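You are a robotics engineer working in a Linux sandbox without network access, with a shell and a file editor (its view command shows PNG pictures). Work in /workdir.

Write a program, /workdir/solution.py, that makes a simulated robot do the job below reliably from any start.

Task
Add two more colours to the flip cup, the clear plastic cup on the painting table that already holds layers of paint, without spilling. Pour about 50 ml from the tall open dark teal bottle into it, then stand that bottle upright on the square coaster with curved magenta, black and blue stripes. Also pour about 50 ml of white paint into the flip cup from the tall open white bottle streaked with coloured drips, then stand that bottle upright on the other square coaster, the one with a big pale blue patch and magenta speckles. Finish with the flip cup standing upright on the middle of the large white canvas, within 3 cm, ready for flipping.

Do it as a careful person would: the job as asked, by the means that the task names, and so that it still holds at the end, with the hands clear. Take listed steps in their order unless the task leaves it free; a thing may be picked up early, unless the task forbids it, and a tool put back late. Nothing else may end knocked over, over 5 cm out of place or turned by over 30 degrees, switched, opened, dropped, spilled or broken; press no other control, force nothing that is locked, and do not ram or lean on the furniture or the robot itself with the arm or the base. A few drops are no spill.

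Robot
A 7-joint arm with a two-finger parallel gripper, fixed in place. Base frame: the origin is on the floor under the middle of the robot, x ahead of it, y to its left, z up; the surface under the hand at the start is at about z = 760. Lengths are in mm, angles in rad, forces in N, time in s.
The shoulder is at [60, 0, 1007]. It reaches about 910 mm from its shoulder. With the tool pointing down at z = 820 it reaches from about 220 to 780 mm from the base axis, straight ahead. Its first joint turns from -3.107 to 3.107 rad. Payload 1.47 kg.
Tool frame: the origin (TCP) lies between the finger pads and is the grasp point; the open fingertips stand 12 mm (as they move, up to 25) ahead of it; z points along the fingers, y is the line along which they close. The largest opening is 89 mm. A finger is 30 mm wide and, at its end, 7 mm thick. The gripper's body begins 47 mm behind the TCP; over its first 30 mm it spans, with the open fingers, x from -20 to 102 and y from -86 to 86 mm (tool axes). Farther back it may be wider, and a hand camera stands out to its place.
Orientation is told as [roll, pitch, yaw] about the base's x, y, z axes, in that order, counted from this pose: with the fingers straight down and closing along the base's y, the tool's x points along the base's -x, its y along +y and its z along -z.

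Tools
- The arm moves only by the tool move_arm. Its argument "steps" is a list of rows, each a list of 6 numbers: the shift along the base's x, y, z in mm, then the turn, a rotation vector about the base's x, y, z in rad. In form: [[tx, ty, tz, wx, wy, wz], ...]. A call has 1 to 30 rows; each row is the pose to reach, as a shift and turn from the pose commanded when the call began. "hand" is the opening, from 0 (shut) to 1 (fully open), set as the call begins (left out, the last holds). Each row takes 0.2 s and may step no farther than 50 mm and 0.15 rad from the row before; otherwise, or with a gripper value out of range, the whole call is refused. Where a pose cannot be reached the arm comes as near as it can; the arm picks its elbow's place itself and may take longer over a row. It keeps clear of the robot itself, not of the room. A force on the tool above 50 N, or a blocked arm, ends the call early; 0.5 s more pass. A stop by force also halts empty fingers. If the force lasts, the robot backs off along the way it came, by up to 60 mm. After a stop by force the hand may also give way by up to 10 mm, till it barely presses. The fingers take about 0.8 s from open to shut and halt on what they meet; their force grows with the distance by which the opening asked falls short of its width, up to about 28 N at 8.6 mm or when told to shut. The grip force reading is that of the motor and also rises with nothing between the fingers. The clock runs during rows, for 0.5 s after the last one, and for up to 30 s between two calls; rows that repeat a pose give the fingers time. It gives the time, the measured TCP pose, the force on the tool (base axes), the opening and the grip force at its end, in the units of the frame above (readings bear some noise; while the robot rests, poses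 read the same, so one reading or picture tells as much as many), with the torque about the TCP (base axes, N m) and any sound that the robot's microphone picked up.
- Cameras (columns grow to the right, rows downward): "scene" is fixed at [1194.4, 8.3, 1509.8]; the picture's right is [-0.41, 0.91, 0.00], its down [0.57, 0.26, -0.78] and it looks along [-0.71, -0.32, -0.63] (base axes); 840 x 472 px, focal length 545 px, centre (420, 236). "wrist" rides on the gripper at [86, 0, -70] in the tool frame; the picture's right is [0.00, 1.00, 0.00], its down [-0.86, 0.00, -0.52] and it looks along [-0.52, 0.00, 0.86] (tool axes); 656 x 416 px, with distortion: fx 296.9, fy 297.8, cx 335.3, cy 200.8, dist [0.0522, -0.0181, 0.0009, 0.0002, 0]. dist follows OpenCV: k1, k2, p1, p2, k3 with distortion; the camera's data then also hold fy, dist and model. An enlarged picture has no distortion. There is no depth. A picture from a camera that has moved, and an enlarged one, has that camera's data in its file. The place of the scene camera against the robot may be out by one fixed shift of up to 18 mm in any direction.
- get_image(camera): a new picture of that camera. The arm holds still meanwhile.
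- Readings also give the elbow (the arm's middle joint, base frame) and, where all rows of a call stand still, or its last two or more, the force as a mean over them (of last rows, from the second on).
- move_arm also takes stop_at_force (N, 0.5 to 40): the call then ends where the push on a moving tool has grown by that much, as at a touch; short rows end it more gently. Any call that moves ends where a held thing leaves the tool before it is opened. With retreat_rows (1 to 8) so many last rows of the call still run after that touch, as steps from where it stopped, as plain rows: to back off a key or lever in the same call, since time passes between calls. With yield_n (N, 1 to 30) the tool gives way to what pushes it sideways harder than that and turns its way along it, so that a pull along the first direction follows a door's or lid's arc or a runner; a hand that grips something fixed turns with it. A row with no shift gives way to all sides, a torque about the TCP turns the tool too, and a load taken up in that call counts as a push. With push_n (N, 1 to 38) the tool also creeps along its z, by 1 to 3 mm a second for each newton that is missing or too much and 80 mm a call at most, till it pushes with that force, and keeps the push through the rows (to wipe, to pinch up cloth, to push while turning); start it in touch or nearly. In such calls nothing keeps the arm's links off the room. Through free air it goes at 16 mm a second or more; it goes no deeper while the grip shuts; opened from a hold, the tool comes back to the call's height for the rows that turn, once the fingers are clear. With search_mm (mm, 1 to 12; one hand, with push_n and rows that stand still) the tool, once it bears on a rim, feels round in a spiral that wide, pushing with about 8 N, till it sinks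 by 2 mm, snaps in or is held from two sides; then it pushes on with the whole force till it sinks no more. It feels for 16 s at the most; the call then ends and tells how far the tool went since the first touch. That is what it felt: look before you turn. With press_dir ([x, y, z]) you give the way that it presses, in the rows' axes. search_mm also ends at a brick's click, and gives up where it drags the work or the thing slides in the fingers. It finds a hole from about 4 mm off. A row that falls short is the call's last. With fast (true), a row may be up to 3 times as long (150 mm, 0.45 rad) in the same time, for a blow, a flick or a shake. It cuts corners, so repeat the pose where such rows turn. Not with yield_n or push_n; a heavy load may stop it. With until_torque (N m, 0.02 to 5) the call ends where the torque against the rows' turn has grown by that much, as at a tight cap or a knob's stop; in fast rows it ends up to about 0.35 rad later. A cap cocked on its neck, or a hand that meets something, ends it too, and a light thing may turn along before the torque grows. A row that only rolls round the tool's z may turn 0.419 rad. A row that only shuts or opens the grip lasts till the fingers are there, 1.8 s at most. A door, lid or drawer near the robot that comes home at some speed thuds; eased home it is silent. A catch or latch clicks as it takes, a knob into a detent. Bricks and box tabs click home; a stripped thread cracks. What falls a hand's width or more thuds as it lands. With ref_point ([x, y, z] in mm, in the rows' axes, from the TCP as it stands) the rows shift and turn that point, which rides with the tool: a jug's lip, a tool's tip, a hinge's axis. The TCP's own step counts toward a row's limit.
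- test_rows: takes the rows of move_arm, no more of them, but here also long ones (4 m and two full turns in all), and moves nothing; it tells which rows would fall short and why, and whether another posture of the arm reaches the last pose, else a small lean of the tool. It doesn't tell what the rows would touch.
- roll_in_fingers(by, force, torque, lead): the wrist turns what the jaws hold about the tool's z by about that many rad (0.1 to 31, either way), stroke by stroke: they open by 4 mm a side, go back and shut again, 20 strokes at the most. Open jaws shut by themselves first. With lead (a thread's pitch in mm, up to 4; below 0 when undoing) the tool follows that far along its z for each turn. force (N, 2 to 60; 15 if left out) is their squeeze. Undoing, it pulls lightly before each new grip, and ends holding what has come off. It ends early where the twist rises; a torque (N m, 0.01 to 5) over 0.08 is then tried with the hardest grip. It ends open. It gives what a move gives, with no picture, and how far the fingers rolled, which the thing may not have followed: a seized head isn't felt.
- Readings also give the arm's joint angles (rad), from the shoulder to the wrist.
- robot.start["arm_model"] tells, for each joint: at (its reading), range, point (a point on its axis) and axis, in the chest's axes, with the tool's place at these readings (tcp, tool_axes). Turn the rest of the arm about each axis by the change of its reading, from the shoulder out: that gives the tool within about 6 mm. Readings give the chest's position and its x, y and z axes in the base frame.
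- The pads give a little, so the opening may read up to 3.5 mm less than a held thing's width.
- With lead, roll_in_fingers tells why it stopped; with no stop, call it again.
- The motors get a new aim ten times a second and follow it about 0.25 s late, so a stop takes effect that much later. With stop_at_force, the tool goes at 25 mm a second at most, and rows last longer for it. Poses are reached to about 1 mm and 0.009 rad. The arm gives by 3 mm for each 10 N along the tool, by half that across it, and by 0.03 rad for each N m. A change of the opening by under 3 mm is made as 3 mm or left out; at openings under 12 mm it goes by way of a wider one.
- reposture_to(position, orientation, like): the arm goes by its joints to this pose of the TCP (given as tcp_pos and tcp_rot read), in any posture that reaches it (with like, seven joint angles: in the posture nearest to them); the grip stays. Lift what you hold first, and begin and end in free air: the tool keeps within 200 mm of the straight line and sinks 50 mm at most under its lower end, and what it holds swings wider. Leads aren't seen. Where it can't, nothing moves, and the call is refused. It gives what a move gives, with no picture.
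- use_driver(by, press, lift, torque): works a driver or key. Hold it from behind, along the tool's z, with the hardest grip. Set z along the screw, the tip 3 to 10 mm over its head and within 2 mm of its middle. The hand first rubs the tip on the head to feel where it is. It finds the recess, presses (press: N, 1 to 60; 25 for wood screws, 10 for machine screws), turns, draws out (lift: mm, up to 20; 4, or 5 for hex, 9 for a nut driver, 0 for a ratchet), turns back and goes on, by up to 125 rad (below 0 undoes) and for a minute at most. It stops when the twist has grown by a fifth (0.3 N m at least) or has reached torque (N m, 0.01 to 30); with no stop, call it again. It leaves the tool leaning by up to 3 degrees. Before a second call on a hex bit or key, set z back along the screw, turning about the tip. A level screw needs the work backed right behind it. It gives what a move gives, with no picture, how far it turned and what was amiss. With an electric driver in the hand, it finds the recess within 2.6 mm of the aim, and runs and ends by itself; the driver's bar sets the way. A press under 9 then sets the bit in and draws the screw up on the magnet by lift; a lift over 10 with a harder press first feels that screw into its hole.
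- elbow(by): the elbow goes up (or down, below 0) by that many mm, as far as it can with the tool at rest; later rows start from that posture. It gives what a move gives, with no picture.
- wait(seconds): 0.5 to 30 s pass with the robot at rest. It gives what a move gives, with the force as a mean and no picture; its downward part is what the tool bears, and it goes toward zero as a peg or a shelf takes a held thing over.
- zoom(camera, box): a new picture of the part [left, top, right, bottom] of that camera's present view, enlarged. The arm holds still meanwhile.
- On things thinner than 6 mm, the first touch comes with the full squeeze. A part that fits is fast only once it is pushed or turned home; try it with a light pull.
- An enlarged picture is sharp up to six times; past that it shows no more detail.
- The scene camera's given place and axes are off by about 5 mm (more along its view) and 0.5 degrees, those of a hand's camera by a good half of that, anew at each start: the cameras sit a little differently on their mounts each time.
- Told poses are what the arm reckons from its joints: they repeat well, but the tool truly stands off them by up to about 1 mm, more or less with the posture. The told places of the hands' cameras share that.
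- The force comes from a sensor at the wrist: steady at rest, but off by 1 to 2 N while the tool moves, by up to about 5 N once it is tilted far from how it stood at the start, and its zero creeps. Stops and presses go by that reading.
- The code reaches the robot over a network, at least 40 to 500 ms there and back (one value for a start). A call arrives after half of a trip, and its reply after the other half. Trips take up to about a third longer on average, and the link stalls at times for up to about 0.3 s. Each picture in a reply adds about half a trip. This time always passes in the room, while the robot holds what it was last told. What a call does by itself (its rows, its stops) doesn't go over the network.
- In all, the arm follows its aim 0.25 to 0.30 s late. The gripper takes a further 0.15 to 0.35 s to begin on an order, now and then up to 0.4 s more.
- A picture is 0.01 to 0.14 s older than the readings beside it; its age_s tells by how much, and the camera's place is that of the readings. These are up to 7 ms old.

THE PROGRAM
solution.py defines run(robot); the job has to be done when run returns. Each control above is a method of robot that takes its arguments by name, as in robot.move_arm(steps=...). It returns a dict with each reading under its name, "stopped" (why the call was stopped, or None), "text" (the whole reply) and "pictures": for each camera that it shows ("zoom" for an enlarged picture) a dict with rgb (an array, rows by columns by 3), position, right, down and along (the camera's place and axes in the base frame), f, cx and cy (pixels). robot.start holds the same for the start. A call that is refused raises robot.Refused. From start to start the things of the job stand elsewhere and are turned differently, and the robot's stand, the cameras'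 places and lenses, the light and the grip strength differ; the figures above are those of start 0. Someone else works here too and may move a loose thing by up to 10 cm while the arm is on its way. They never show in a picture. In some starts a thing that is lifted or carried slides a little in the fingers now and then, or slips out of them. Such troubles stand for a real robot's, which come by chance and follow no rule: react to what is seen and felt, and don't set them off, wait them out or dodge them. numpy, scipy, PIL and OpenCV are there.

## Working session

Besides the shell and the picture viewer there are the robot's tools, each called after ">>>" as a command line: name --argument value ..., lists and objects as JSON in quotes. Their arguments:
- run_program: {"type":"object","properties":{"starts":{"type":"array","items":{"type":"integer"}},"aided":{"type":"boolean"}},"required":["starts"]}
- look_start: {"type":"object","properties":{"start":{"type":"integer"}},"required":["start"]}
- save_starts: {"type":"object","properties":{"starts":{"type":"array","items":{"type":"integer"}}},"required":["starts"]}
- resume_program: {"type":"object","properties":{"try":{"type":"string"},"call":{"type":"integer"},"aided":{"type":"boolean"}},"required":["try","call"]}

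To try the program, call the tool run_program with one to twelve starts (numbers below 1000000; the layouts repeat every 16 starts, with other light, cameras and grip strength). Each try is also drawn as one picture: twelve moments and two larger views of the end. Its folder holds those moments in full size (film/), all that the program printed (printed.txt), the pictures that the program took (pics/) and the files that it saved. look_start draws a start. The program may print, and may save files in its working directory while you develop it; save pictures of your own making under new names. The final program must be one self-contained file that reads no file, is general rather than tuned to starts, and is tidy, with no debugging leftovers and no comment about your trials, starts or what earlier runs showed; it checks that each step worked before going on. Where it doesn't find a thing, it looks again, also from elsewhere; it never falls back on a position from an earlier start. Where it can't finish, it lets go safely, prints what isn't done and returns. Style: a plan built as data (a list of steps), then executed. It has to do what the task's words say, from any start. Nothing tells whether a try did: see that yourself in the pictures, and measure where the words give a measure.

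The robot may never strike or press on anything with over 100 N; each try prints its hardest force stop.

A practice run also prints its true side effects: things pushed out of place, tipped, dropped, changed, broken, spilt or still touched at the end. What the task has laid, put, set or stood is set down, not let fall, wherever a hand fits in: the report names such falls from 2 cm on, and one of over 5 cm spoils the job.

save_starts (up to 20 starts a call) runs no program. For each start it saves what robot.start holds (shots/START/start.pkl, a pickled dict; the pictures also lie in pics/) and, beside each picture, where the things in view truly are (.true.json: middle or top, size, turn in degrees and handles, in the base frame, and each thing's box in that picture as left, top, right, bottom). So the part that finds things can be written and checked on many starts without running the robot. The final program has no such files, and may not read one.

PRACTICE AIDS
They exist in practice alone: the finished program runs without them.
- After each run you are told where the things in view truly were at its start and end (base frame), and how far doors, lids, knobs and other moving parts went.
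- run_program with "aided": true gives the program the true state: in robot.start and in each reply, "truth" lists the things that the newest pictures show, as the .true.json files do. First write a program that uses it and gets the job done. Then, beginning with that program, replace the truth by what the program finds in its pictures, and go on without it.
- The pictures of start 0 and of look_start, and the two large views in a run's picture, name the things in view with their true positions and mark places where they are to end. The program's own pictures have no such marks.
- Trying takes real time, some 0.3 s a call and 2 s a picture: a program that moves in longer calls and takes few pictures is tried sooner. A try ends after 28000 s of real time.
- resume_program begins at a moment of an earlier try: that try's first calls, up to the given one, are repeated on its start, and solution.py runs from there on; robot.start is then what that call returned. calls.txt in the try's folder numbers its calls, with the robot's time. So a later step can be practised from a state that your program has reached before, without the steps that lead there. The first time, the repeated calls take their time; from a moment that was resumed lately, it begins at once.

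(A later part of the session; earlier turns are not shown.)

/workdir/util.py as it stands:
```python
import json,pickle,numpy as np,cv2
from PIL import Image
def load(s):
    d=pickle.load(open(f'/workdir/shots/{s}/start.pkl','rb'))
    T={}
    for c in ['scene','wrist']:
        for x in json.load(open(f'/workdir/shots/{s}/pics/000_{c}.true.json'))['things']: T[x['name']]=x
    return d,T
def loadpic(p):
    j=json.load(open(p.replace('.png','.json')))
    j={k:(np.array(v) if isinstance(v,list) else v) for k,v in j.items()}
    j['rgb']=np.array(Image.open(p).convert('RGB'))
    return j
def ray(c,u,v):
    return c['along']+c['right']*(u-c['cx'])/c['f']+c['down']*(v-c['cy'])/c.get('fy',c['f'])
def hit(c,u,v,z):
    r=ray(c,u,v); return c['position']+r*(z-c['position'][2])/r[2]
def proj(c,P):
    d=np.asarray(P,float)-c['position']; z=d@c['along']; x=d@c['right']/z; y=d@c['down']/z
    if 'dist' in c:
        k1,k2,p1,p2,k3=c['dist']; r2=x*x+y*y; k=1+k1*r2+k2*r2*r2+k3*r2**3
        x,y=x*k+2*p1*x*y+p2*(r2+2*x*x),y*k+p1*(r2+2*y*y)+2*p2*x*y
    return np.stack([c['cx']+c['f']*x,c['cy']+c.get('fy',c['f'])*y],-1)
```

```bash
cd /workdir; cat src/p3_drive.py src/dbg.py; cat t19.py; cat t23.py; cat data.py
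```

```text
# ---------------------------------------------------------------- moving the robot

class Driver:
    """Sends motions to the robot and keeps its newest readings."""

    OPEN = 89.0

    def __init__(self, robot):
        self.robot, self.reading = robot, robot.start
        self.aim = self.tool()

    def tool(self):
        return np.array(self.reading["tcp_pos"]), Rotation.from_euler("xyz", self.reading["tcp_rot"]).as_matrix() @ TOOL_DOWN

    @property
    def q(self):
        return np.array(self.reading["joint angles"])

    @property
    def width(self):
        return self.reading["gripper_width"]

    @property
    def clock(self):
        return self.reading["clock"]

    def send(self, positions, axes, **options):
        """One call through the given tool poses; tells why it stopped, if it did."""
        rows = np.column_stack([positions - self.aim[0], turn_vector(axes @ self.aim[1].T)])
        self.reading = self.robot.move_arm(steps=rows.tolist(), **options)
        astray = np.linalg.norm(self.tool()[0] - positions[-1]) > 6
        stopped = self.reading["stopped"] or ("fell short" if astray else None)
        self.aim = self.tool() if stopped else (positions[-1], axes[-1])
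        return stopped

    def glide(self, positions, axes, step=28.0, swing=0.08, **options):
        """Moves smoothly from the present aim through a chain of tool poses."""
        positions = np.vstack([self.aim[0], positions])
        turns = Rotation.from_matrix(np.concatenate([self.aim[1][None], axes]))
        spans = np.maximum(np.linalg.norm(np.diff(positions, axis=0), axis=1) / step,
                           (turns[1:] * turns[:-1].inv()).magnitude() / swing)
        marks = np.append(0, np.cumsum(spans + 1e-6))
        calls = int(marks[-1] / 26) + 1
        for part in range(calls):
            rows = int(marks[-1] / calls) + 4
            pace = np.minimum(1, np.minimum(np.arange(1, rows + 1), np.arange(rows, 0, -1)) / 3)
            at = np.minimum(marks[-1], (part + np.cumsum(pace) / pace.sum()) * marks[-1] / calls)
            path = np.column_stack([np.interp(at, marks, column) for column in positions.T])
            stopped = self.send(path, Slerp(marks, turns)(at).as_matrix(), **options)
            if stopped:
                return stopped
        return None

    def go(self, positions, axes, **pace):
        stopped = self.glide(positions, axes, **pace)
        if stopped:
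            raise Trouble(f"the arm did not get there: {stopped}")

    def shift(self, by):
        self.go((self.aim[0] + by)[None], self.aim[1][None])

    def hand(self, width, rows=7):
        self.send(np.tile(self.aim[0], (rows, 1)), np.tile(self.aim[1], (rows, 1, 1)), hand=width / self.OPEN)

    def reposture(self, position, axes, like):
        """Goes to a tool pose by the joints; tells whether the arm found a way."""
        angles = Rotation.from_matrix(axes @ TOOL_DOWN).as_euler("xyz")
        try:
            self.reading = self.robot.reposture_to(position=position.tolist(), orientation=angles.tolist(),
                                                   like=like.tolist())
        except self.robot.Refused:
            return False
        self.aim = self.tool() if self.reading["stopped"] else (position, axes)
        if self.reading["stopped"]:
            raise Trouble(f"the arm did not get there: {self.reading['stopped']}")
        return True

    def weigh(self, seconds):
        """The mean downward force on the tool."""
        self.reading = self.robot.wait(seconds=seconds)
        return -self.reading["mean force"][2]


class Eyes:
    """Takes pictures and takes the errors of the cameras' mounts out of them."""

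    ENLARGE = 2.4

    def __init__(self, robot, tool):
        self.robot, self.errors, self.past_fingers = robot, {}, None
        self.whole_scene = View.of(robot.start["pictures"]["scene"])
        self.mount = View.of(robot.start["pictures"]["wrist"]).within(*tool)

    def raw(self):
        return View.of(self.robot.get_image(camera="wrist")["pictures"]["wrist"])

    def calibrate(self, views):
        """Learns the mounts' errors and where the fingers show from raw views of the table; gives the views put right."""
        brightest = blur(np.percentile([view.image.mean(2) for view in views], 90, axis=0).astype(np.float32), 1.5)
        self.past_fingers = (~grow(brightest < 0.5 * np.median(brightest), 4)).astype(np.float32)
        masks = [self.past_fingers] * len(views[::2]) + [Sight(self.whole_scene).open_to]
        sheet = Sheet.around(self.whole_scene.hit(UP, TABLE), 750, 2.5)
        self.errors["wrist"], self.errors["scene"] = mount_errors(views[::2] + [self.whole_scene], masks, sheet)
        return [view.corrected(self.errors["wrist"]) for view in views]

    def wrist(self):
        return self.raw().corrected(self.errors["wrist"])

    def in_hand(self, view):
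        """A wrist view told in the tool's frame."""
        return replace(self.mount.corrected(self.errors["wrist"]), image=view.image)

    def close_up(self, camera, whole, point):
        size = np.array(whole.image.shape[1::-1])
        half = size / (2 * self.ENLARGE)
        middle = np.clip(whole.project(point), half, size - half)
        reply = self.robot.zoom(camera=camera, box=np.round([middle - half, middle + half]).ravel().tolist())
        return View.of(reply["pictures"]["zoom"]).corrected(self.errors[camera])

    def scene(self, point):
        return self.close_up("scene", self.whole_scene, point)
import json, time, pickle, traceback
NAMES={TEAL:'teal paint bottle',WHITE:'white paint bottle',CUP:'flip cup',STRIPED:'magenta and black coaster',SPECKLED:'pale blue and magenta coaster',CANVAS:'large canvas face'}
np.set_printoptions(precision=2,suppress=True,linewidth=200)
class G: clock=0; pic=0; T={}; job=None; weights=[]
def log(*a):
    with open('log.txt','a') as f: print('%6.1f p%03d'%(G.clock,G.pic),*a,file=f)
def true(n):
    t=G.T.get(NAMES.get(n)); return None if t is None else np.array(t.get('centre',t.get('top')),float)
def err(n,p):
    t=true(n); return '' if t is None or p is None else 'err %s'%(np.array(p[:2])-t[:2]).round(1)
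class Spy:
    def __init__(s,r): s.r=r; s.start=r.start; s.Refused=r.Refused; s.see(r.start)
    def see(s,x):
        G.clock=x.get('clock',G.clock)
        for t in x.get('truth',[]):
            n=t['name']; k='centre' if 'centre' in t else 'top'; held=G.job and G.job.load and NAMES[G.job.load.grip.name]==n
            if n in G.T and n in NAMES.values() and not held and np.linalg.norm(np.subtract(t[k],G.T[n][k]))>3: log('TRUTH MOVED',n,G.T[n][k],t[k],t.get('tilt'))
            G.T[n]=t
    def __getattr__(s,n):
        def f(**k):
            try: x=getattr(s.r,n)(**k)
            except s.Refused as e: log('REFUSED',n,str(e)[:150]); raise
            if n in('get_image','zoom'): G.pic+=1
            s.see(x)
            if x.get('stopped'): log('stopped',x['stopped'][:70],x['tcp_pos'],x['wrist_force'],x['gripper_width'])
            if x.get('sound') or x.get('sounds'): log('SOUND',x.get('sound'),x.get('sounds'))
            return x
        return f
def wrap(owner,name,after):
    f=owner[name] if isinstance(owner,dict) else getattr(owner,name)
    def g(*a,**k):
        t=time.process_time(); r=f(*a,**k); G.dt=time.process_time()-t; after(r,*a,**k); return r
    owner.__setitem__(name,g) if isinstance(owner,dict) else setattr(owner,name,g)
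def _fa(r,name,sights,layout,margin):
    log('find',name[:5],'scene' if margin>0.15 else 'wrist','%.2f'%r[0],'shift',None if r[1] is None else (r[1]-layout.places[name])[:2].round(1),err(name,r[1]))
wrap(globals(),'find_again',_fa)
wrap(Job,'__init__',lambda r,j,*a: setattr(G,'job',j))
def _learn(r,j,s):
    log('survey',len(s.sights),'missing',r,'errors',j.eyes.errors['wrist'],j.eyes.errors['scene'],'%.0fs'%G.dt)
    if not r:
        log(*[f'{n[:6]} {err(n,p)}' for n,p in {**j.layout.places,**{n:s.pose for n,s in j.stands.items()}}.items()])
        pickle.dump((j.eyes.errors,j.eyes.past_fingers,j.layout.clutter.corner[:2],j.layout.clutter.heights,j.layout.places,{n:vars(s) for n,s in j.stands.items()}),open('state.pkl','wb'))
wrap(Job,'learn',_learn)
wrap(Job,'make_room',lambda r,j,*a: log('make room',[str(s) for s in r],CLEARING in j.stands and j.stands[CLEARING].pose[:2]-j.layout.places[CUP][:2]))
wrap(Planner,'plan',lambda r,p,acts,q,pose,g,L: log('plan',[a for a,_ in acts],g.name[:5],'cost %.1f e%d %.0fs'%(r['cost'],p.effort,G.dt),r.get('pour','')))
wrap(Job,'travel',lambda r,j,q: np.abs(j.driver.q-q).max()>0.1 and log('travel off',q,j.driver.q))
wrap(Planner,'confirms',lambda r,*a: r or log('not confirmed'))
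G.found=[]
wrap(Stand,'search',lambda r,s,*a: G.found.append('%.2f %s'%(r[0],(r[1]-s.pose)[[0,1,3]])))
wrap(Job,'follow',lambda r,j,g,s: log('follow',g[:6],r.round(0),err(g,r),'%.0fs'%G.dt,*G.found[-2:]))
wrap(Hold,'measure',lambda r,h,v: log('hold',h.shift,'w',G.job.driver.width))
wrap(Job,'close',lambda r,j,n: log('closed',j.driver.width,j.driver.reading['grasp_force'],j.driver.reading['wrist_force']))
wrap(Job,'pick',lambda r,j,*a: log('picked weight %.2f'%j.load.weight))
wrap(Job,'lower',lambda r,j: log('lowered',j.pose()))
def _look(r,p):
    log('LEVEL',p.name[:5],'%.1f'%r,'score %.2f'%G.level[0],'cup',p.job.layout.places[CUP])
wrap(globals(),'paint_level',lambda r,*a: setattr(G,'level',r))
wrap(Pouring,'look',_look)
wrap(Driver,'weigh',lambda r,d,s: G.weights.append((d.clock,s,r,float(np.arccos(np.clip(d.aim[1][2]@G.job.load.grip.axes[2],-1,1))) if G.job.load else 0)))
def _dose(r,p,w,rough): log('DOSE',p.name[:5],'wanted %.1f felt %.1f tilt %.3f rate %.1f'%(w,r,p.angle,p.rate),'weight %.2f'%p.load.weight); json.dump(G.weights,open('weights.json','w'))
wrap(Pouring,'dose',_dose)
wrap(Job,'let_go',lambda r,j: log('let go'))
_run,_print=run,print
def print(*a,**k):
    if 'file' in k: return _print(*a,**k)
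    log('##',*a)
    if not str(a[0]).startswith('done'): _print(*a)
def run(robot):
    try: _run(Spy(robot))
    except Exception: log(traceback.format_exc()); raise
    _print('poured',{k[:5]:round(v) for k,v in G.job.poured.items()},'clock',G.clock)
# dose simulator
exec(open('data.py').read())
exec(open('src/p3_drive.py').read()); exec(open('src/p4_job.py').read())
rng=np.random.default_rng(1)
class D:
    def __init__(s,S,k,onset,trip,E=0): s.E=E; s.fl=False; s.S,s.k,s.on,s.trip=S,k,onset,trip; s.clock=0; s.out=0; s.t=onset-0.2; s.off=0
    def run(s,T):
        n=max(1,int(T/0.05)); m=0
        for _ in range(n):
            ex=max(0,s.S*(s.t-s.on)-s.out); s.fl=ex>(0 if s.fl else s.E); s.out+=s.fl*s.k*ex**1.5*T/n; m+=s.out/n
        s.clock+=T; return m
    def net(s): s.run(0.15+s.trip/2*(1+rng.exponential(0.3)))
    def weigh(s,T): s.net(); m=s.run(T); s.net(); return -(m+s.off+rng.normal(0,1.05))*PAINT_WEIGHT
    def nudge(s,ts):
        s.net(); s.run(0.3)
        for t in ts: s.t=t+rng.normal(0,0.002); s.run(0.2)
        s.run(0.5); s.net(); s.off=rng.normal(0,12)
class PP(Pouring):
    def __init__(s,d): s.driver=d
    def tilt(s): return s.driver.t
    def nudge(s,t): s.driver.nudge(t)

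for N in (0.012,0.015,0.02):
  PP.NUDGE=N
  for S,k,E in ((2500,0.004,0),(1500,0.013,0),(1200,0.04,0),(700,0.03,0),(1200,0.018,80),(1200,0.03,30)):
    one,fin,n,T=[],[],[],[]
    for i in range(200):
        d=D(S,k,1.5,rng.uniform(0.04,0.5),E); p=PP(d); p.angle=1.5-rng.uniform(0.02,0.09); p.rate=0; c=0; got=0
        while got<43 and c<5:
            d.t=p.angle-0.12; f=p.dose(50-got,not c); got=d.out+rng.normal(0,1.5); c+=1; p.angle+=(50-got)/2000
            if c==1: one.append(d.out)
        fin.append(d.out); n.append(c); T.append(d.clock)
    print(N,S,k,E,'first %.1f+-%.1f final %.1f+-%.1f min %.0f max %.0f doses %.2f T %.0f'%(np.mean(one),np.std(one),np.mean(fin),np.std(fin),min(fin),max(fin),np.mean(n),np.mean(T)))
exec(open('data.py').read())
def mount_of(d):
    n=int(d.split('start')[1])%16; start=pickle.load(open(f'shots/{n}/start.pkl','rb')); tool=(np.array(start['tcp_pos']),Rotation.from_euler('xyz',start['tcp_rot']).as_matrix()@TOOL_DOWN)
    return View.of(start['pictures']['wrist']).within(*tool)
def inhand(d,k):
    v=V(pic(d,k)); m=mount_of(d); return replace(replace(m,focal=v.focal,centre=v.centre,dist=v.dist).corrected(state(d)[0]['wrist']),image=v.image)
def draw(v,g,col,im):
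    ves=VESSELS[g.name]
    for h,r in list(ves.outline)[(0 if g.name==CUP else 1):]+[ves.rim]:
        for p in v.project((r*CIRCLE+h*UP-g.offset)@g.axes): cv2.circle(im,tuple(np.round(p).astype(int).tolist()),1,col,-1)
if __name__=='__main__':
    ims=[]
    for d,name,k0,ks in (('runs/014_start59',CUP,134,(136,140,142)),('runs/014_start57',WHITE,None,(105,109,111))):
        if k0 is None:
            k0=[int(l.split()[1][1:]) for l in open(d+'/log.txt') if ' closed ' in l][-2]+1
        g=Grip.usual(name); v0=inhand(d,k0); H=Hold(g,v0)
        for k in ks:
            v=inhand(d,k); g2=H.measure(v); print(k,H.shift); im=np.ascontiguousarray(v.image.astype(np.uint8)); draw(v,g,(0,255,0),im); draw(v,g2,(255,0,0),im); ims.append(im)
    save(cv2.resize(grid(ims,3),None,fx=.8,fy=.8,interpolation=cv2.INTER_AREA),'pics/f4.png')
import json,glob,time,pickle,os
from util import loadpic
from PIL import Image
for f in ['p0_head','p1_motion','p2_camera','p2_relief','p2_vision']:
    if os.path.exists(f'/workdir/src/{f}.py'): exec(compile(open(f'/workdir/src/{f}.py').read(),f,'exec'))
np.set_printoptions(precision=2,suppress=True,linewidth=200)
def loadrun(d):
    L=json.load(open(f'{d}/log.json')); fs=sorted(glob.glob(f'{d}/pics/*.png'))[2:]
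    for l,f in zip(L,fs): l['file']=f
    return L
def V(l): return View.of(loadpic(l['file'] if isinstance(l,dict) else l))
def save(im,f='pics/a.png'): Image.fromarray(np.clip(im,0,255).astype(np.uint8)).save(f)
def grid(ims,cols):
    ims=list(ims); ims+=[ims[0]*0]*(-len(ims)%cols); return np.vstack([np.hstack(ims[i:i+cols]) for i in range(0,len(ims),cols)])
RUNS=[f'runs/010_start{s}' for s in (0,2,3,4,5,6,7,8,9,10,12,13)]+['runs/009_start1']
def survey(d):
    L=loadrun(d); e,s,op=pickle.load(open(f'{d}/cal.pkl','rb')); vs=[V(l).corrected(e) for l in L if l['tag']=='survey']; sc=V(f'{d}/pics/000_scene.png').corrected(s)
    T={}
    for l in L:
        if l['tag']=='survey':
            for k,t in l['truth'].items(): T.setdefault(k,np.array(t.get('centre',t.get('top')),float))
    return vs+[sc],[op]*len(vs)+[np.ones(sc.rgb.shape[:2],np.float32)],T,L
NAMES={TEAL:'teal paint bottle',WHITE:'white paint bottle',CUP:'flip cup',STRIPED:'magenta and black coaster',SPECKLED:'pale blue and magenta coaster',CANVAS:'large canvas face'}
RUNS2=sorted(glob.glob('runs/011_*'))
def survey2(d):
    L=loadrun(d); e,s,op=pickle.load(open(f'{d}/cal.pkl','rb')); vs=[V(l).corrected(e) for l in L if l['tag']=='survey']; sc=V(f'{d}/pics/000_scene.png').corrected(s)
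    T=json.load(open(f'{d}/truth.json')); return vs,op,sc,T
def P(T,n): t=T[NAMES.get(n,n)]; return np.array(t.get('centre',t.get('top')),float)
def rel(d):
    cl,corner,lo,hi=pickle.load(open(f'{d}/rel.pkl','rb')); return [View(np.dstack([c[0].astype(np.float32)]*3),*c[1:],np.zeros(5)) for c in cl],Sheet(corner,lo.shape,10.),lo,hi
def plot(series,xr,yr,size=(600,300)):
    im=np.full((size[1],size[0],3),255,np.uint8); cols=[(200,0,0),(0,140,0),(0,0,220),(200,120,0),(140,0,140),(0,140,140)]
    for x in np.linspace(*xr,6): u=int((x-xr[0])/(xr[1]-xr[0])*(size[0]-1)); cv2.line(im,(u,0),(u,size[1]),(220,220,220)); cv2.putText(im,'%g'%x,(u+2,size[1]-4),0,.4,(0,0,0))
    for y in np.linspace(*yr,5): u=int((1-(y-yr[0])/(yr[1]-yr[0]))*(size[1]-1)); cv2.line(im,(0,u),(size[0],u),(220,220,220)); cv2.putText(im,'%.2g'%y,(2,u+12),0,.4,(0,0,0))
    for k,(x,y) in enumerate(series):
        p=np.column_stack([(np.array(x)-xr[0])/(xr[1]-xr[0])*size[0],(1-(np.array(y)-yr[0])/(yr[1]-yr[0]))*size[1]]); cv2.polylines(im,[np.round(np.nan_to_num(p)).astype(np.int32)],False,cols[k%6],1,cv2.LINE_AA)
    return im
def pic(d,n):
    return sorted(glob.glob(f'{d}/pics/*.png'))[n+1]
def state(d): return pickle.load(open(f'{d}/state.pkl','rb'))
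def holds(d):
    W=json.load(open(f'{d}/weights.json')); out=[]
    for t,s,w,tilt in W:
        if tilt>1:
            if not out or abs(out[-1][0]-tilt)>1e-3: out.append([tilt,[],[]])
            out[-1][1].append(t); out[-1][2].append(w)
    return out
def showholds(d):
    for tilt,t,w in holds(d): print('%.3f t%.1f %6.1f |'%(tilt,t[0],-w[0]/PAINT_WEIGHT),*['%.0f'%((w[0]-x)/PAINT_WEIGHT) for x in w[1:]],'  dt %.2f'%(np.diff(t).mean() if len(t)>1 else 0))
def survey3(d,n=24):
    e,op=state(d)[:2]; f=f'/tmp/sv_{os.path.basename(d)}.pkl'
    S=Survey([V(pic(d,k)).corrected(e['wrist']) for k in range(1,n+1)],op); return S
```

```bash
cd /workdir; cat src/p1_motion.py; ls runs; grep -h -E "DOSE|LEVEL" runs/014_start6[12]/log.txt | cut -c1-400
```

```text
# ---------------------------------------------------------------- geometry

def turn(vector):
    return Rotation.from_rotvec(vector).as_matrix()


def turn_vector(matrix):
    return Rotation.from_matrix(matrix).as_rotvec()


def heading(angle):
    return np.stack([np.cos(angle), np.sin(angle), np.zeros_like(angle)], -1)


def bearing(vector):
    return np.arctan2(vector[..., 1], vector[..., 0])


def apart_by(a, b):
    """The level distance between points."""
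    return np.hypot(a[..., 0] - b[..., 0], a[..., 1] - b[..., 1])


def pitched(pitch):
    """Tool axes with the fingers along +x, lowered by the pitch, and the camera on top."""
    s, c = np.sin(pitch), np.cos(pitch)
    return np.array([[s, 0, c], [0, -1, 0], [c, 0, -s]])


def pose_axes(pose):
    """A pose is (x, y, z of a vessel's foot, bearing of the fingers, tilt about and across that bearing)."""
    flat = pose.reshape(-1, 6)
    axes = turn(flat[:, 3:4] * UP) @ turn(np.column_stack([flat[:, 4:], np.zeros(len(flat))]))
    return axes.reshape(pose.shape[:-1] + (3, 3))


def upright(foot, facing):
    """Poses of a vessel that stands on a point, one for each bearing of the fingers."""
    pose = np.zeros(np.shape(facing) + (6,))
    pose[..., :3], pose[..., 3] = foot, facing
    return pose


def raised(pose, by):
    return pose + np.multiply.outer(by, (0, 0, 1, 0, 0, 0))


def place_points(origin, axes, points):
    return origin[..., None, :] + points @ np.swapaxes(axes, -1, -2)


def legs(waypoints, counts):
    """Evenly spaced poses along the legs between waypoints, without the first waypoint."""
    parts = [a[..., None, :] + (b - a)[..., None, :] * (np.arange(1, n + 1) / n)[:, None]
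             for a, b, n in zip(waypoints, waypoints[1:], counts)]
    return np.concatenate(parts, -2)


@dataclass
class Grip:
    """The tool's place and axes in the frame of a vessel."""
    name: str
    offset: np.ndarray
    axes: np.ndarray

    @classmethod
    def usual(cls, name):
        vessel = VESSELS[name]
        return cls(name, np.array([-vessel.grip_short, 0.0, vessel.grip_height]), pitched(0.47))

    def tool(self, pose):
        axes = pose_axes(pose)
        return pose[..., :3] + axes @ self.offset, axes @ self.axes

    def pose(self, position, axes):
        """The pose of a nearly upright vessel for a pose of the tool."""
        frame = axes @ self.axes.T
        facing = bearing(frame[:, 0])
        return np.array([*(position - frame @ self.offset), facing, *turn_vector(turn(-facing * UP) @ frame)[:2]])

    def backed_off(self, pose, distance=80.0):
        """The pose moved backwards along the fingers."""
        out = np.array(pose, float)
        out[..., :3] -= distance * self.tool(pose)[1][..., 2]
        return out


class Arm:
    """Kinematics and body of the arm, for many postures at once."""

    HAND = np.array([(0, y * s, z, r) for s in (-1, 1) for y, z, r in
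                     ((44, 2, 11), (46, -20, 12), (58, -42, 12), (72, -64, 14), (20, -70, 30), (14, -110, 37))]
                    + [(x, 44 * s, 6, 9) for s in (-1, 1) for x in (-10, 10)]
                    + [(92, 0, -76, 21), (60, 0, -100, 14), (-42, 0, -96, 25), (0, 0, -150, 48)], float)

    def __init__(self, start):
        model, chest = start["arm_model"], np.array(start["chest position"])
        self.zero, self.limits = np.array(model["at"]), np.array(model["range"])
        self.points, self.tcp = np.array(model["point"]) + chest, np.array(model["tcp"]) + chest
        self.axes = np.array([np.array(a) / np.linalg.norm(a) for a in model["axis"]])
        self.tool_axes = Rotation.from_matrix(np.array(model["tool_axes"]).T).as_matrix()
        self.cross = np.array([np.cross(np.eye(3), a) for a in self.axes])
        self.shoulder = self.points[0]
        self.post = chest[:2] + (-90.0, 175.0)

    def forward(self, q):
        axes, shift = np.tile(np.eye(3), (len(q), 1, 1)), np.zeros((len(q), 3))
        points, lines = [], []
        for i, (point, k) in enumerate(zip(self.points, self.cross)):
            points.append(axes @ point + shift)
            lines.append(axes @ self.axes[i])
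            angle = (q[:, i] - self.zero[i])[:, None, None]
            axes = axes @ (np.eye(3) + np.sin(angle) * k + (1 - np.cos(angle)) * (k @ k))
            shift = points[-1] - axes @ point
        return axes @ self.tcp + shift, axes @ self.tool_axes, np.stack(points, 1), np.stack(lines, 1)

    def follow(self, q, position, axes, rounds=3):
        """The least change of the joints that reaches the tool poses, as the arm itself finds it."""
        for _ in range(rounds):
            tcp, now, points, lines = self.forward(q)
            error = np.concatenate([(position - tcp) / 1000, turn_vector(axes @ np.swapaxes(now, 1, 2))], 1)
            jacobian = np.concatenate([np.cross(lines, (tcp[:, None] - points) / 1000), lines], 2)
            step = (jacobian @ np.linalg.solve(np.swapaxes(jacobian, 1, 2) @ jacobian + 2e-5 * np.eye(6),
                                               error[..., None]))[..., 0]
            step /= np.maximum(1, np.abs(step).max(1, keepdims=True) / 0.5)
            q = np.clip(q + step, *self.limits.T)
        return q, np.abs(error).max(1) < 3e-3

    def links(self, q):
        """Balls that cover the upper arm, the forearm and the wrist: their centres and radii."""
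        _, axes, p, a = self.forward(q)
        upper, fore = p[:, 2] - p[:, 1], a[:, 4]
        balls = [(p[:, 1] + 0.3 * upper + 60 * a[:, 1], 55), (p[:, 1] + 0.55 * upper + 15 * a[:, 1], 55),
                 (p[:, 1] + 0.8 * upper, 55), (p[:, 2], 55), (p[:, 3], 55), (p[:, 3] - 80 * a[:, 3], 52),
                 (p[:, 4] - 280 * fore - 40 * a[:, 3], 55), (p[:, 4] - 225 * fore, 50), (p[:, 4] - 165 * fore, 48),
                 (p[:, 4] - 110 * fore - 35 * a[:, 5], 42), (p[:, 4] - 55 * fore - 60 * a[:, 5], 40),
                 (p[:, 4] - 60 * a[:, 5], 45), (p[:, 4] + 15 * a[:, 5], 48),
                 (p[:, 6] - 85 * axes[..., 2], 46), (p[:, 6] - 42 * axes[..., 2], 46)]
        return np.stack([b[0] for b in balls], 1), np.array([b[1] for b in balls], float)

    def stand_gap(self, points):
        """Distance from the robot's own column and post."""
        column = np.linalg.norm(points - self.shoulder, axis=-1) - 135
        below = np.linalg.norm(points[..., :2] - self.shoulder[:2], axis=-1) - 70
        column = np.where(points[..., 2] < self.shoulder[2], np.minimum(column, below), column)
        return np.minimum(column, self.post_gap(points))

    def post_gap(self, points):
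        """Distance from the post and from a wall behind it, which keeps the arm from winding round it."""
        return np.hypot(np.maximum(0, points[..., 0] - self.post[0]), points[..., 1] - self.post[1]) - 35


# ---------------------------------------------------------------- what is in the way

class Clutter:
    """Distances from everything that stands on the table, given as a map of heights."""

    CELL, LAYERS = 10.0, 42

    def __init__(self, corner, heights):
        self.corner, self.heights = np.append(corner, TABLE), heights
        levels = np.arange(self.LAYERS) * self.CELL
        taken = (heights[..., None] > 12) & (levels <= heights[..., None])
        self.distance = ndimage.distance_transform_edt(~taken, sampling=self.CELL).astype(np.float32)

    def gap(self, points):
        cells = (points.reshape(-1, 3) - self.corner) / self.CELL
        return ndimage.map_coordinates(self.distance, cells.T, order=1, mode="nearest").reshape(points.shape[:-1])


@dataclass
class Layout:
    """Where the things of the job are: a vessel's foot, or the middle of a stand's top."""
    clutter: Clutter
    places: dict = field(default_factory=dict)

    def moved(self, name, place):
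        return replace(self, places={**self.places, name: np.array(place[:3])})

    def gap(self, points, without=None):
        gap = self.clutter.gap(points)
        for name, vessel in VESSELS.items():
            if name != without:
                offset = points - self.places[name]
                out = np.hypot(offset[..., 0], offset[..., 1]) - vessel.radius(offset[..., 2])
                above = offset[..., 2] - vessel.height
                gap = np.minimum(gap, np.where(above > 0, np.hypot(np.maximum(out, 0), above), out))
        return gap


@dataclass
class Aloft:
    """Stands in for the layout on long ways: tall things may be anywhere but right beside the shoulder.

    Lower space that a known layout shows to be well clear is allowed, but counts as cramped.
    """
    shoulder: np.ndarray
    known: Layout = None

    def gap(self, points, without=None):
        gap = np.maximum(points[..., 2] - (SAFE_HEIGHT - 40), 230 - apart_by(points, self.shoulder))
        return np.maximum(gap, np.minimum(self.known.gap(points, without) - 25, 75)) if self.known else gap


def vessel_balls(vessel):
    heights = np.arange(35, vessel.height - 10, 32)
    angles = np.arange(6) * np.pi / 3
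    body = [(0, 0, h, vessel.radius(h) + 2) for h in heights]
    edges = [((r - 7) * np.cos(a), (r - 7) * np.sin(a), h, 9)
             for h, r in ((9, vessel.radius(0)), (vessel.height - 9, vessel.mouth)) for a in angles]
    return np.array(body + edges)


# ---------------------------------------------------------------- planning

@dataclass
class Options:
    """Candidate motions: the posture at their end, their cost and what was chosen on the way."""
    q: np.ndarray
    pose: np.ndarray
    cost: np.ndarray
    chosen: dict = field(default_factory=dict)

    def __len__(self):
        return len(self.cost)

    def __getitem__(self, index):
        return Options(self.q[index], self.pose[index], self.cost[index], {k: v[index] for k, v in self.chosen.items()})

    def best(self, count):
        """The cheapest ones, with few from each bearing of the hand so that they stay varied."""
        order = np.argsort(self.cost)
        order = order[np.isfinite(self.cost[order])]
        seen, keep = {}, []
        for i in order:
            key = (round(self.pose[i, 3] / 0.2), round(self.q[i, 6] / 1.0))
            seen[key] = seen.get(key, 0) + 1
            if seen[key] <= 4:
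                keep.append(i)
        if not keep:
            raise Trouble("no clear way was found")
        return self[np.array(keep[:count])]

    def choice(self):
        best = self.best(1)
        return {"cost": best.cost[0], **{key: values[0] for key, values in best.chosen.items()}}


def crowding(gap, wanted, least):
    return np.where(gap < least, np.inf, np.maximum(0, 1 - gap / wanted) ** 2)


class Planner:
    """Tries many random motions against the arm's model and the layout, and keeps the roomiest."""

    def __init__(self, arm):
        self.arm, self.aloft = arm, Aloft(arm.shoulder)
        self.rng, self.effort = np.random.default_rng(0), 0

    def hand_room(self, position, axes, layout, without=None):
        hand = place_points(position, axes, Arm.HAND[:, :3])
        room = np.minimum(layout.gap(hand, without), hand[..., 2] - TABLE)
        return (np.minimum(room, self.arm.stand_gap(hand) - 15) - Arm.HAND[:, 3]).min(-1)

    def hand_cost(self, poses, grip, layout, loaded):
        room = self.hand_room(*grip.tool(poses), layout, grip.name)
        if loaded:
            balls = vessel_balls(VESSELS[grip.name])
            body = place_points(poses[..., :3], pose_axes(poses), balls[:, :3])
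            gap = np.minimum(layout.gap(body, grip.name), self.arm.stand_gap(body) - 15) - balls[:, 3]
            room = np.minimum(room, gap.min(-1))
        return crowding(room, 45, -2)

    def arm_cost(self, q, layout):
        centres, radii = self.arm.links(q)
        room = np.minimum(layout.gap(centres), centres[..., 2] - TABLE)
        room = np.minimum(room, self.arm.post_gap(centres))
        room[:, 8:] = np.minimum(room[:, 8:], self.arm.stand_gap(centres[:, 8:]))
        travel = np.minimum(q - self.arm.limits[:, 0], self.arm.limits[:, 1] - q).min(1)
        folded = np.minimum(2.75 - q[:, 3], 2.95 - q[:, 5])
        return (2 * crowding((room - radii).min(1), 70, 6) + crowding(travel, 0.5, 0.12)
                + crowding(folded, 0.35, 0) + crowding(q[:, 3], 0.9, 0.55))

    def track(self, options, poses, grip, layout, loaded):
        """The options carried on through their rows of poses."""
        q, cost = options.q.copy(), options.cost.copy()
        for k in range(poses.shape[1]):
            live = np.flatnonzero(np.isfinite(cost))
            cost[live] += self.hand_cost(poses[live, k], grip, layout, loaded)
        for k in range(poses.shape[1]):
            live = np.flatnonzero(np.isfinite(cost))
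            if not len(live):
                break
            new, reached = self.arm.follow(q[live], *grip.tool(poses[live, k]))
            jump = np.abs(new - q[live]).max(1)
            cost[live] += np.where(reached & (jump < 0.45), 4 * jump ** 2 + self.arm_cost(new, layout), np.inf)
            q[live] = new
        return Options(q, poses[:, -1], cost, dict(options.chosen))

    def aloft_cost(self, q):
        """The cost of postures with the empty hand high over the table."""
        room = self.hand_room(*self.arm.forward(q)[:2], self.aloft)
        return self.arm_cost(q, self.aloft) + 2 * crowding(room, 80, 5)

    def postures(self, position, axes):
        """A random posture for each tool pose, and whether it is a sound one."""
        low, high = (-0.6, -0.3, -0.8, 0.9, -1.6, 0.0, -2.6), (0.6, 0.8, 0.8, 2.0, 1.6, 2.4, 2.6)
        q = self.rng.uniform(low, high, (len(position), 7))
        q[:, 0] += bearing(position - self.arm.shoulder)
        q, reached = self.arm.follow(q, position, axes, 25)
        return q, reached & (np.abs(q[:, 2]) < 1.3) & (np.abs(q[:, 4]) < 2.2) & (q[:, 1] > -0.9)

    def lookout(self, now, place, facing, pitch):
        """A roomy posture that has the hand's camera about at a place and facing about one way."""
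        strays = self.rng.normal(0, 1, (500, 3)) * self.rng.uniform(0, 1, (500, 1))
        axes = turn((facing + 0.6 * strays[:, 2:]) * UP) @ pitched(pitch)
        q, sound = self.postures(place + strays * (70, 70, 0) - axes @ CAMERA_ON_TOOL, axes)
        cost = 3 * self.aloft_cost(q) + (strays ** 2).sum(1) + 0.3 * np.linalg.norm(q - now, axis=1)
        return Options(q, upright(place, np.zeros(len(q))), np.where(sound, cost, np.inf), {"q": q}).choice()["q"]

    def transit(self, start, end):
        """Postures on a roomy way by the joints from one posture high over the table to another."""
        fewest = int(np.abs(end - start).max() / 1.2) + 1
        for pieces, worst in ((fewest, 4.0), (fewest + 1, 8.0), (fewest + 2, np.inf)):
            parts = np.linspace(0, 1, pieces + 1)[:, None, None]
            bends = self.rng.normal(0, 1, (300, 7)) * self.rng.uniform(0, 0.5, (300, 1))
            ways = start + parts * (end - start) + np.sin(np.pi * parts) * bends
            cost = self.aloft_cost(legs(ways, (6,) * pieces).reshape(-1, 7)).reshape(300, -1)
            cost = cost.mean(1) + cost.max(1) + np.linalg.norm(bends, axis=1)
            if cost.min() < worst:
                return ways[1:, cost.argmin()]
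        raise Trouble("no clear way was found over the table")

    def hubs(self, poses, grip):
        """The poses raised till the tool is high over the table, and shifted at random toward or from the robot."""
        position = grip.tool(poses)[0]
        hubs = raised(poses, HUB_HEIGHT - position[:, 2])
        hubs[:, :3] += heading(bearing(position - self.arm.shoulder)) * self.rng.uniform(-170, 90, (len(poses), 1))
        return hubs

    def rise(self, q, position, axes):
        """A place high over the table to which the empty hand can be taken as it is turned, else where it is."""
        grip, poses = Grip("", np.zeros(3), axes), upright(position, np.zeros(100))
        hubs = self.hubs(poses, grip)
        options = Options(np.tile(q, (100, 1)), poses, apart_by(hubs, poses) / 100, {"hub": hubs[:, :3]})
        options = self.track(options, legs([poses, hubs], (4,)), grip, self.aloft.known or self.aloft, False)
        options.cost += 3 * np.minimum(10, self.aloft_cost(options.q))
        return options.choice()["hub"] if np.isfinite(options.cost).any() else position

    def spread(self, options):
        options = options.best(40)
        return options[self.rng.integers(len(options), size=self.effort)]

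    def pick(self, grip, layout):
        """Postures over a vessel from which the open hand can be brought down and slid around it."""
        pose = upright(layout.places[grip.name], self.rng.uniform(-np.pi, np.pi, self.effort))
        before = grip.backed_off(pose)
        above = raised(before, SAFE_HEIGHT - grip.tool(before)[0][:, 2])
        route = [self.hubs(above, grip), above, before, pose]
        q, sound = self.postures(*grip.tool(route[0]))
        options = Options(q, route[0], np.where(sound, self.aloft_cost(q), np.inf), {"q": q, "pick": np.stack(route, 1)})
        return self.track(options, legs(route, (4, 5, 4)), grip, layout, False)

    def confirms(self, q, route, grip, layout):
        """Whether the empty hand can take a route from the posture that the arm really has."""
        options = Options(q[None], route[:1], np.zeros(1))
        return np.isfinite(self.track(options, legs(route, (4, 5, 4))[None], grip, layout, False).cost[0])

    def carry(self, options, key, goal, grip, layout):
        """Routes up to a random height, by a random point between, and down to the goal."""
        count, start = len(options), options.pose
        lift = TABLE + self.rng.choice((45.0, 150.0, 275.0), count, p=(0.4, 0.35, 0.25))
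        top, over = (raised(pose, np.maximum(0, lift - pose[:, 2])) for pose in (start, goal))
        via = top + (over - top) * self.rng.uniform(0.25, 0.75, (count, 1))
        via[:, :2] += self.rng.normal(0, 1, (count, 2)) * self.rng.choice((10, 50, 110), (count, 1))
        via[:, 2] = np.maximum(top[:, 2], over[:, 2])
        via[:, 3] = top[:, 3] + (over[:, 3] - top[:, 3]) * self.rng.uniform(0.1, 0.9, count)
        route = [start, top, via, over, goal]
        options = self.track(options, legs(route, (4, 13, 13, 4)), grip, layout, True)
        options.cost += np.linalg.norm(np.diff(np.stack(route)[..., :3], axis=0), axis=2).sum(0) / 250
        options.chosen[key] = np.stack(route, 1)
        return options

    @staticmethod
    def style_cost(style):
        """A bottle is best tipped low, and across the fingers, where its weight cannot swing it in them."""
        return (style[:, 3] - 45) / 65 + 30 * np.cos(style[:, 1]) ** 2

    def pour_styles(self, cup, grip, layout, count):
        """Random styles of pouring into a cup, each tried from a usual posture."""
        outward = bearing(cup - self.arm.shoulder)
        style = np.column_stack([outward + self.rng.uniform(-2.2, 2.2, count),
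                                 self.rng.choice((-1, 1), count) * self.rng.uniform(1.25, 1.75, count),
                                 self.rng.choice((LOOK_LIFT, 275.0), count), self.rng.choice((45.0, 110.0), count)])
        poses = pouring_poses(VESSELS[grip.name], cup, style[:, None], np.linspace(0, LAST_TILT, 13))
        q = (outward, 0.3, 0, 1.4, 0, 0.6, 0) + (style[:, :1] - outward) * (0, 0, 0, 0, -0.3, 0, 0.8)
        q, reached = self.arm.follow(q, *grip.tool(poses[:, 0]), 15)
        options = Options(q, poses[:, 0], np.where(reached, self.style_cost(style), np.inf), {"pour": style})
        return self.track(options, poses, grip, layout, True)

    def cramping(self, cup, bottles, layout):
        """How cramped it is at worst to pour into a cup there from bottles that are then put in given places."""
        layout, worst = layout.moved(CUP, cup), 0.0
        for name, place in bottles.items():
            worst = max(worst, np.sort(self.pour_styles(cup, Grip.usual(name), layout, 700).cost)[4])
            layout = layout.moved(name, place)
        return worst

    def pour(self, options, cup, grip, layout):
        """Ways to bring the held bottle over the cup and tip it all the way."""
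        options, count = self.spread(options), self.effort
        style = self.rng.choice(self.pour_styles(cup, grip, layout, count).best(150).chosen["pour"], count)
        laps = (options.pose[:, 3] - bearing(cup - self.arm.shoulder)) / (2 * np.pi) + self.rng.normal(0, 0.1, count)
        style[:, 0] += 2 * np.pi * np.round(laps)
        poses = pouring_poses(VESSELS[grip.name], cup, style[:, None], np.linspace(0, LAST_TILT, 13))
        options.chosen["pour"] = style
        options = self.carry(options, "to cup", poses[:, 0], grip, layout)
        options.cost = self.track(options, poses[:, 1:], grip, layout, True).cost + self.style_cost(style)
        return options

    def stand(self, options, spot, grip, layout):
        """Ways to carry the held vessel to a spot, set it down and draw the hand back and up."""
        options, count = self.spread(options), self.effort
        facing = bearing(spot - self.arm.shoulder) + self.rng.normal(0, 1, count) * self.rng.choice((0.4, 1.5), count)
        facing = options.pose[:, 3] + (facing - options.pose[:, 3] + np.pi) % (2 * np.pi) - np.pi
        down = upright(spot, facing)
        goal = raised(down, 25)
        options = self.carry(options, "to stand", goal, grip, layout)
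        after = grip.backed_off(down)
        above = raised(after, SAFE_HEIGHT - grip.tool(after)[0][:, 2])
        above[:, :3] -= 30 * heading(facing)
        options.chosen["leave"] = np.stack([down, after, above], 1)
        return self.track(options, legs([goal, down, after, above], (1, 3, 5)), grip, layout.moved(grip.name, spot), False)

    def plan(self, actions, q, pose, grip, layout):
        """The best way through a chain of actions on one vessel, each given with the place that it leads to."""
        ways = []
        for self.effort, good_enough in ((1500, 11), (4000, 20), (10000, np.inf)):
            with contextlib.suppress(Trouble):
                options = Options(q[None], pose[None], np.zeros(1))
                for action, place in actions:
                    options = self.pick(grip, layout) if action == "pick" else getattr(self, action)(options, place, grip, layout)
                ways = sorted(ways + [options.choice()], key=lambda way: way["cost"])
            if ways and ways[0]["cost"] < good_enough:
                return ways[0]
        raise Trouble(f"no clear way was found for the {grip.name}")


def pouring_poses(vessel, cup, style, tilt):
    """The bottle's pose at a tilt: its lip over the cup, its body clear of the rim and the table.

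    The style is the bearing of the fingers, the way of the pour from that bearing,
    and how high the bottle's foot is kept at first and at last.
    """
    facing, way, first, last, tilt = np.broadcast_arrays(*np.moveaxis(style, -1, 0), tilt)
    short, clearance = 14.0, 18.0
    heights = np.linspace(vessel.height - 110, vessel.height, 23)
    radii = vessel.radius(heights) + 12 * (np.abs(heights - vessel.grip_height) < 25)
    s, c = np.sin(tilt)[..., None], np.cos(tilt)[..., None]
    ahead = (heights - vessel.height) * s + (radii - vessel.mouth) * c - short
    rise = (heights - vessel.height) * c - (radii - vessel.mouth) * s
    outside = np.maximum(0, -ahead - VESSELS[CUP].mouth)
    over_rim = np.sqrt(np.maximum(0, clearance ** 2 - outside ** 2)) - 3 * np.maximum(0, outside - clearance) - rise
    stage = np.clip(tilt / LOOK_TILT - 1, -1, 1)
    lift = LOOK_LIFT + np.abs(stage) * (np.where(stage < 0, first, last) - LOOK_LIFT)
    over_table = lift + vessel.height * np.cos(tilt) + (vessel.radius(0) - vessel.mouth) * np.sin(tilt)
    pose = upright(cup - short * heading(facing + way), facing)
    pose[..., 2] = np.maximum(cup[2] + VESSELS[CUP].height + over_rim.max(-1), TABLE + over_table)
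    pose[..., 4], pose[..., 5] = -tilt * np.sin(way), tilt * np.cos(way)
    lip = vessel.mouth * heading(way) + vessel.height * UP
    pose[..., :3] -= (pose_axes(pose) @ lip[..., None])[..., 0]
    return pose
002_start0
003_start14
004_start11
004_start13
005_start6
006_start0
007_start0
008_start0
008_start1
008_start3
009_start1
010_start0
010_start10
010_start12
010_start13
010_start2
010_start3
010_start4
010_start5
010_start6
010_start7
010_start8
010_start9
011_start16
011_start17
011_start18
011_start19
011_start20
011_start23
011_start24
011_start27
012_start32
012_start35
013_start48
013_start49
013_start50
013_start51
013_start52
013_start53
013_start54
013_start55
014_start56
014_start57
014_start58
014_start59
014_start60
014_start61
014_start62
014_start63
 244.7 p059 LEVEL teal  211.5 score 0.67 cup [269.53 539.21 760.  ]
 308.3 p061 DOSE teal  wanted 50.0 felt 72.5 tilt 1.644 rate 16.0 weight 4.11
 315.6 p063 LEVEL teal  277.5 score 0.73 cup [269.68 538.96 760.  ]
 414.0 p088 LEVEL white 281.2 score 0.66 cup [270.28 538.96 760.  ]
 460.7 p090 DOSE white wanted 50.0 felt 42.4 tilt 1.650 rate 9.2 weight 4.80
 468.1 p092 LEVEL white 320.9 score 0.61 cup [270.03 538.86 760.  ]
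 480.9 p094 DOSE white wanted 10.4 felt 10.4 tilt 1.656 rate 9.2 weight 4.80
 488.3 p096 LEVEL white 332.3 score 0.56 cup [269.88 538.76 760.  ]
 163.9 p038 LEVEL teal  209.8 score 0.72 cup [278.17 644.56 760.  ]
 219.2 p040 DOSE teal  wanted 50.0 felt 37.0 tilt 1.566 rate 2.6 weight 4.65
 226.6 p042 LEVEL teal  262.2 score 0.72 cup [278.52 644.06 760.  ]
 332.6 p067 LEVEL white 259.5 score 0.71 cup [278.67 644.66 760.  ]
 393.2 p069 DOSE white wanted 50.0 felt 55.3 tilt 1.663 rate 12.5 weight 4.49
 400.8 p071 LEVEL white 325.8 score 0.58 cup [278.67 644.41 760.  ]
```

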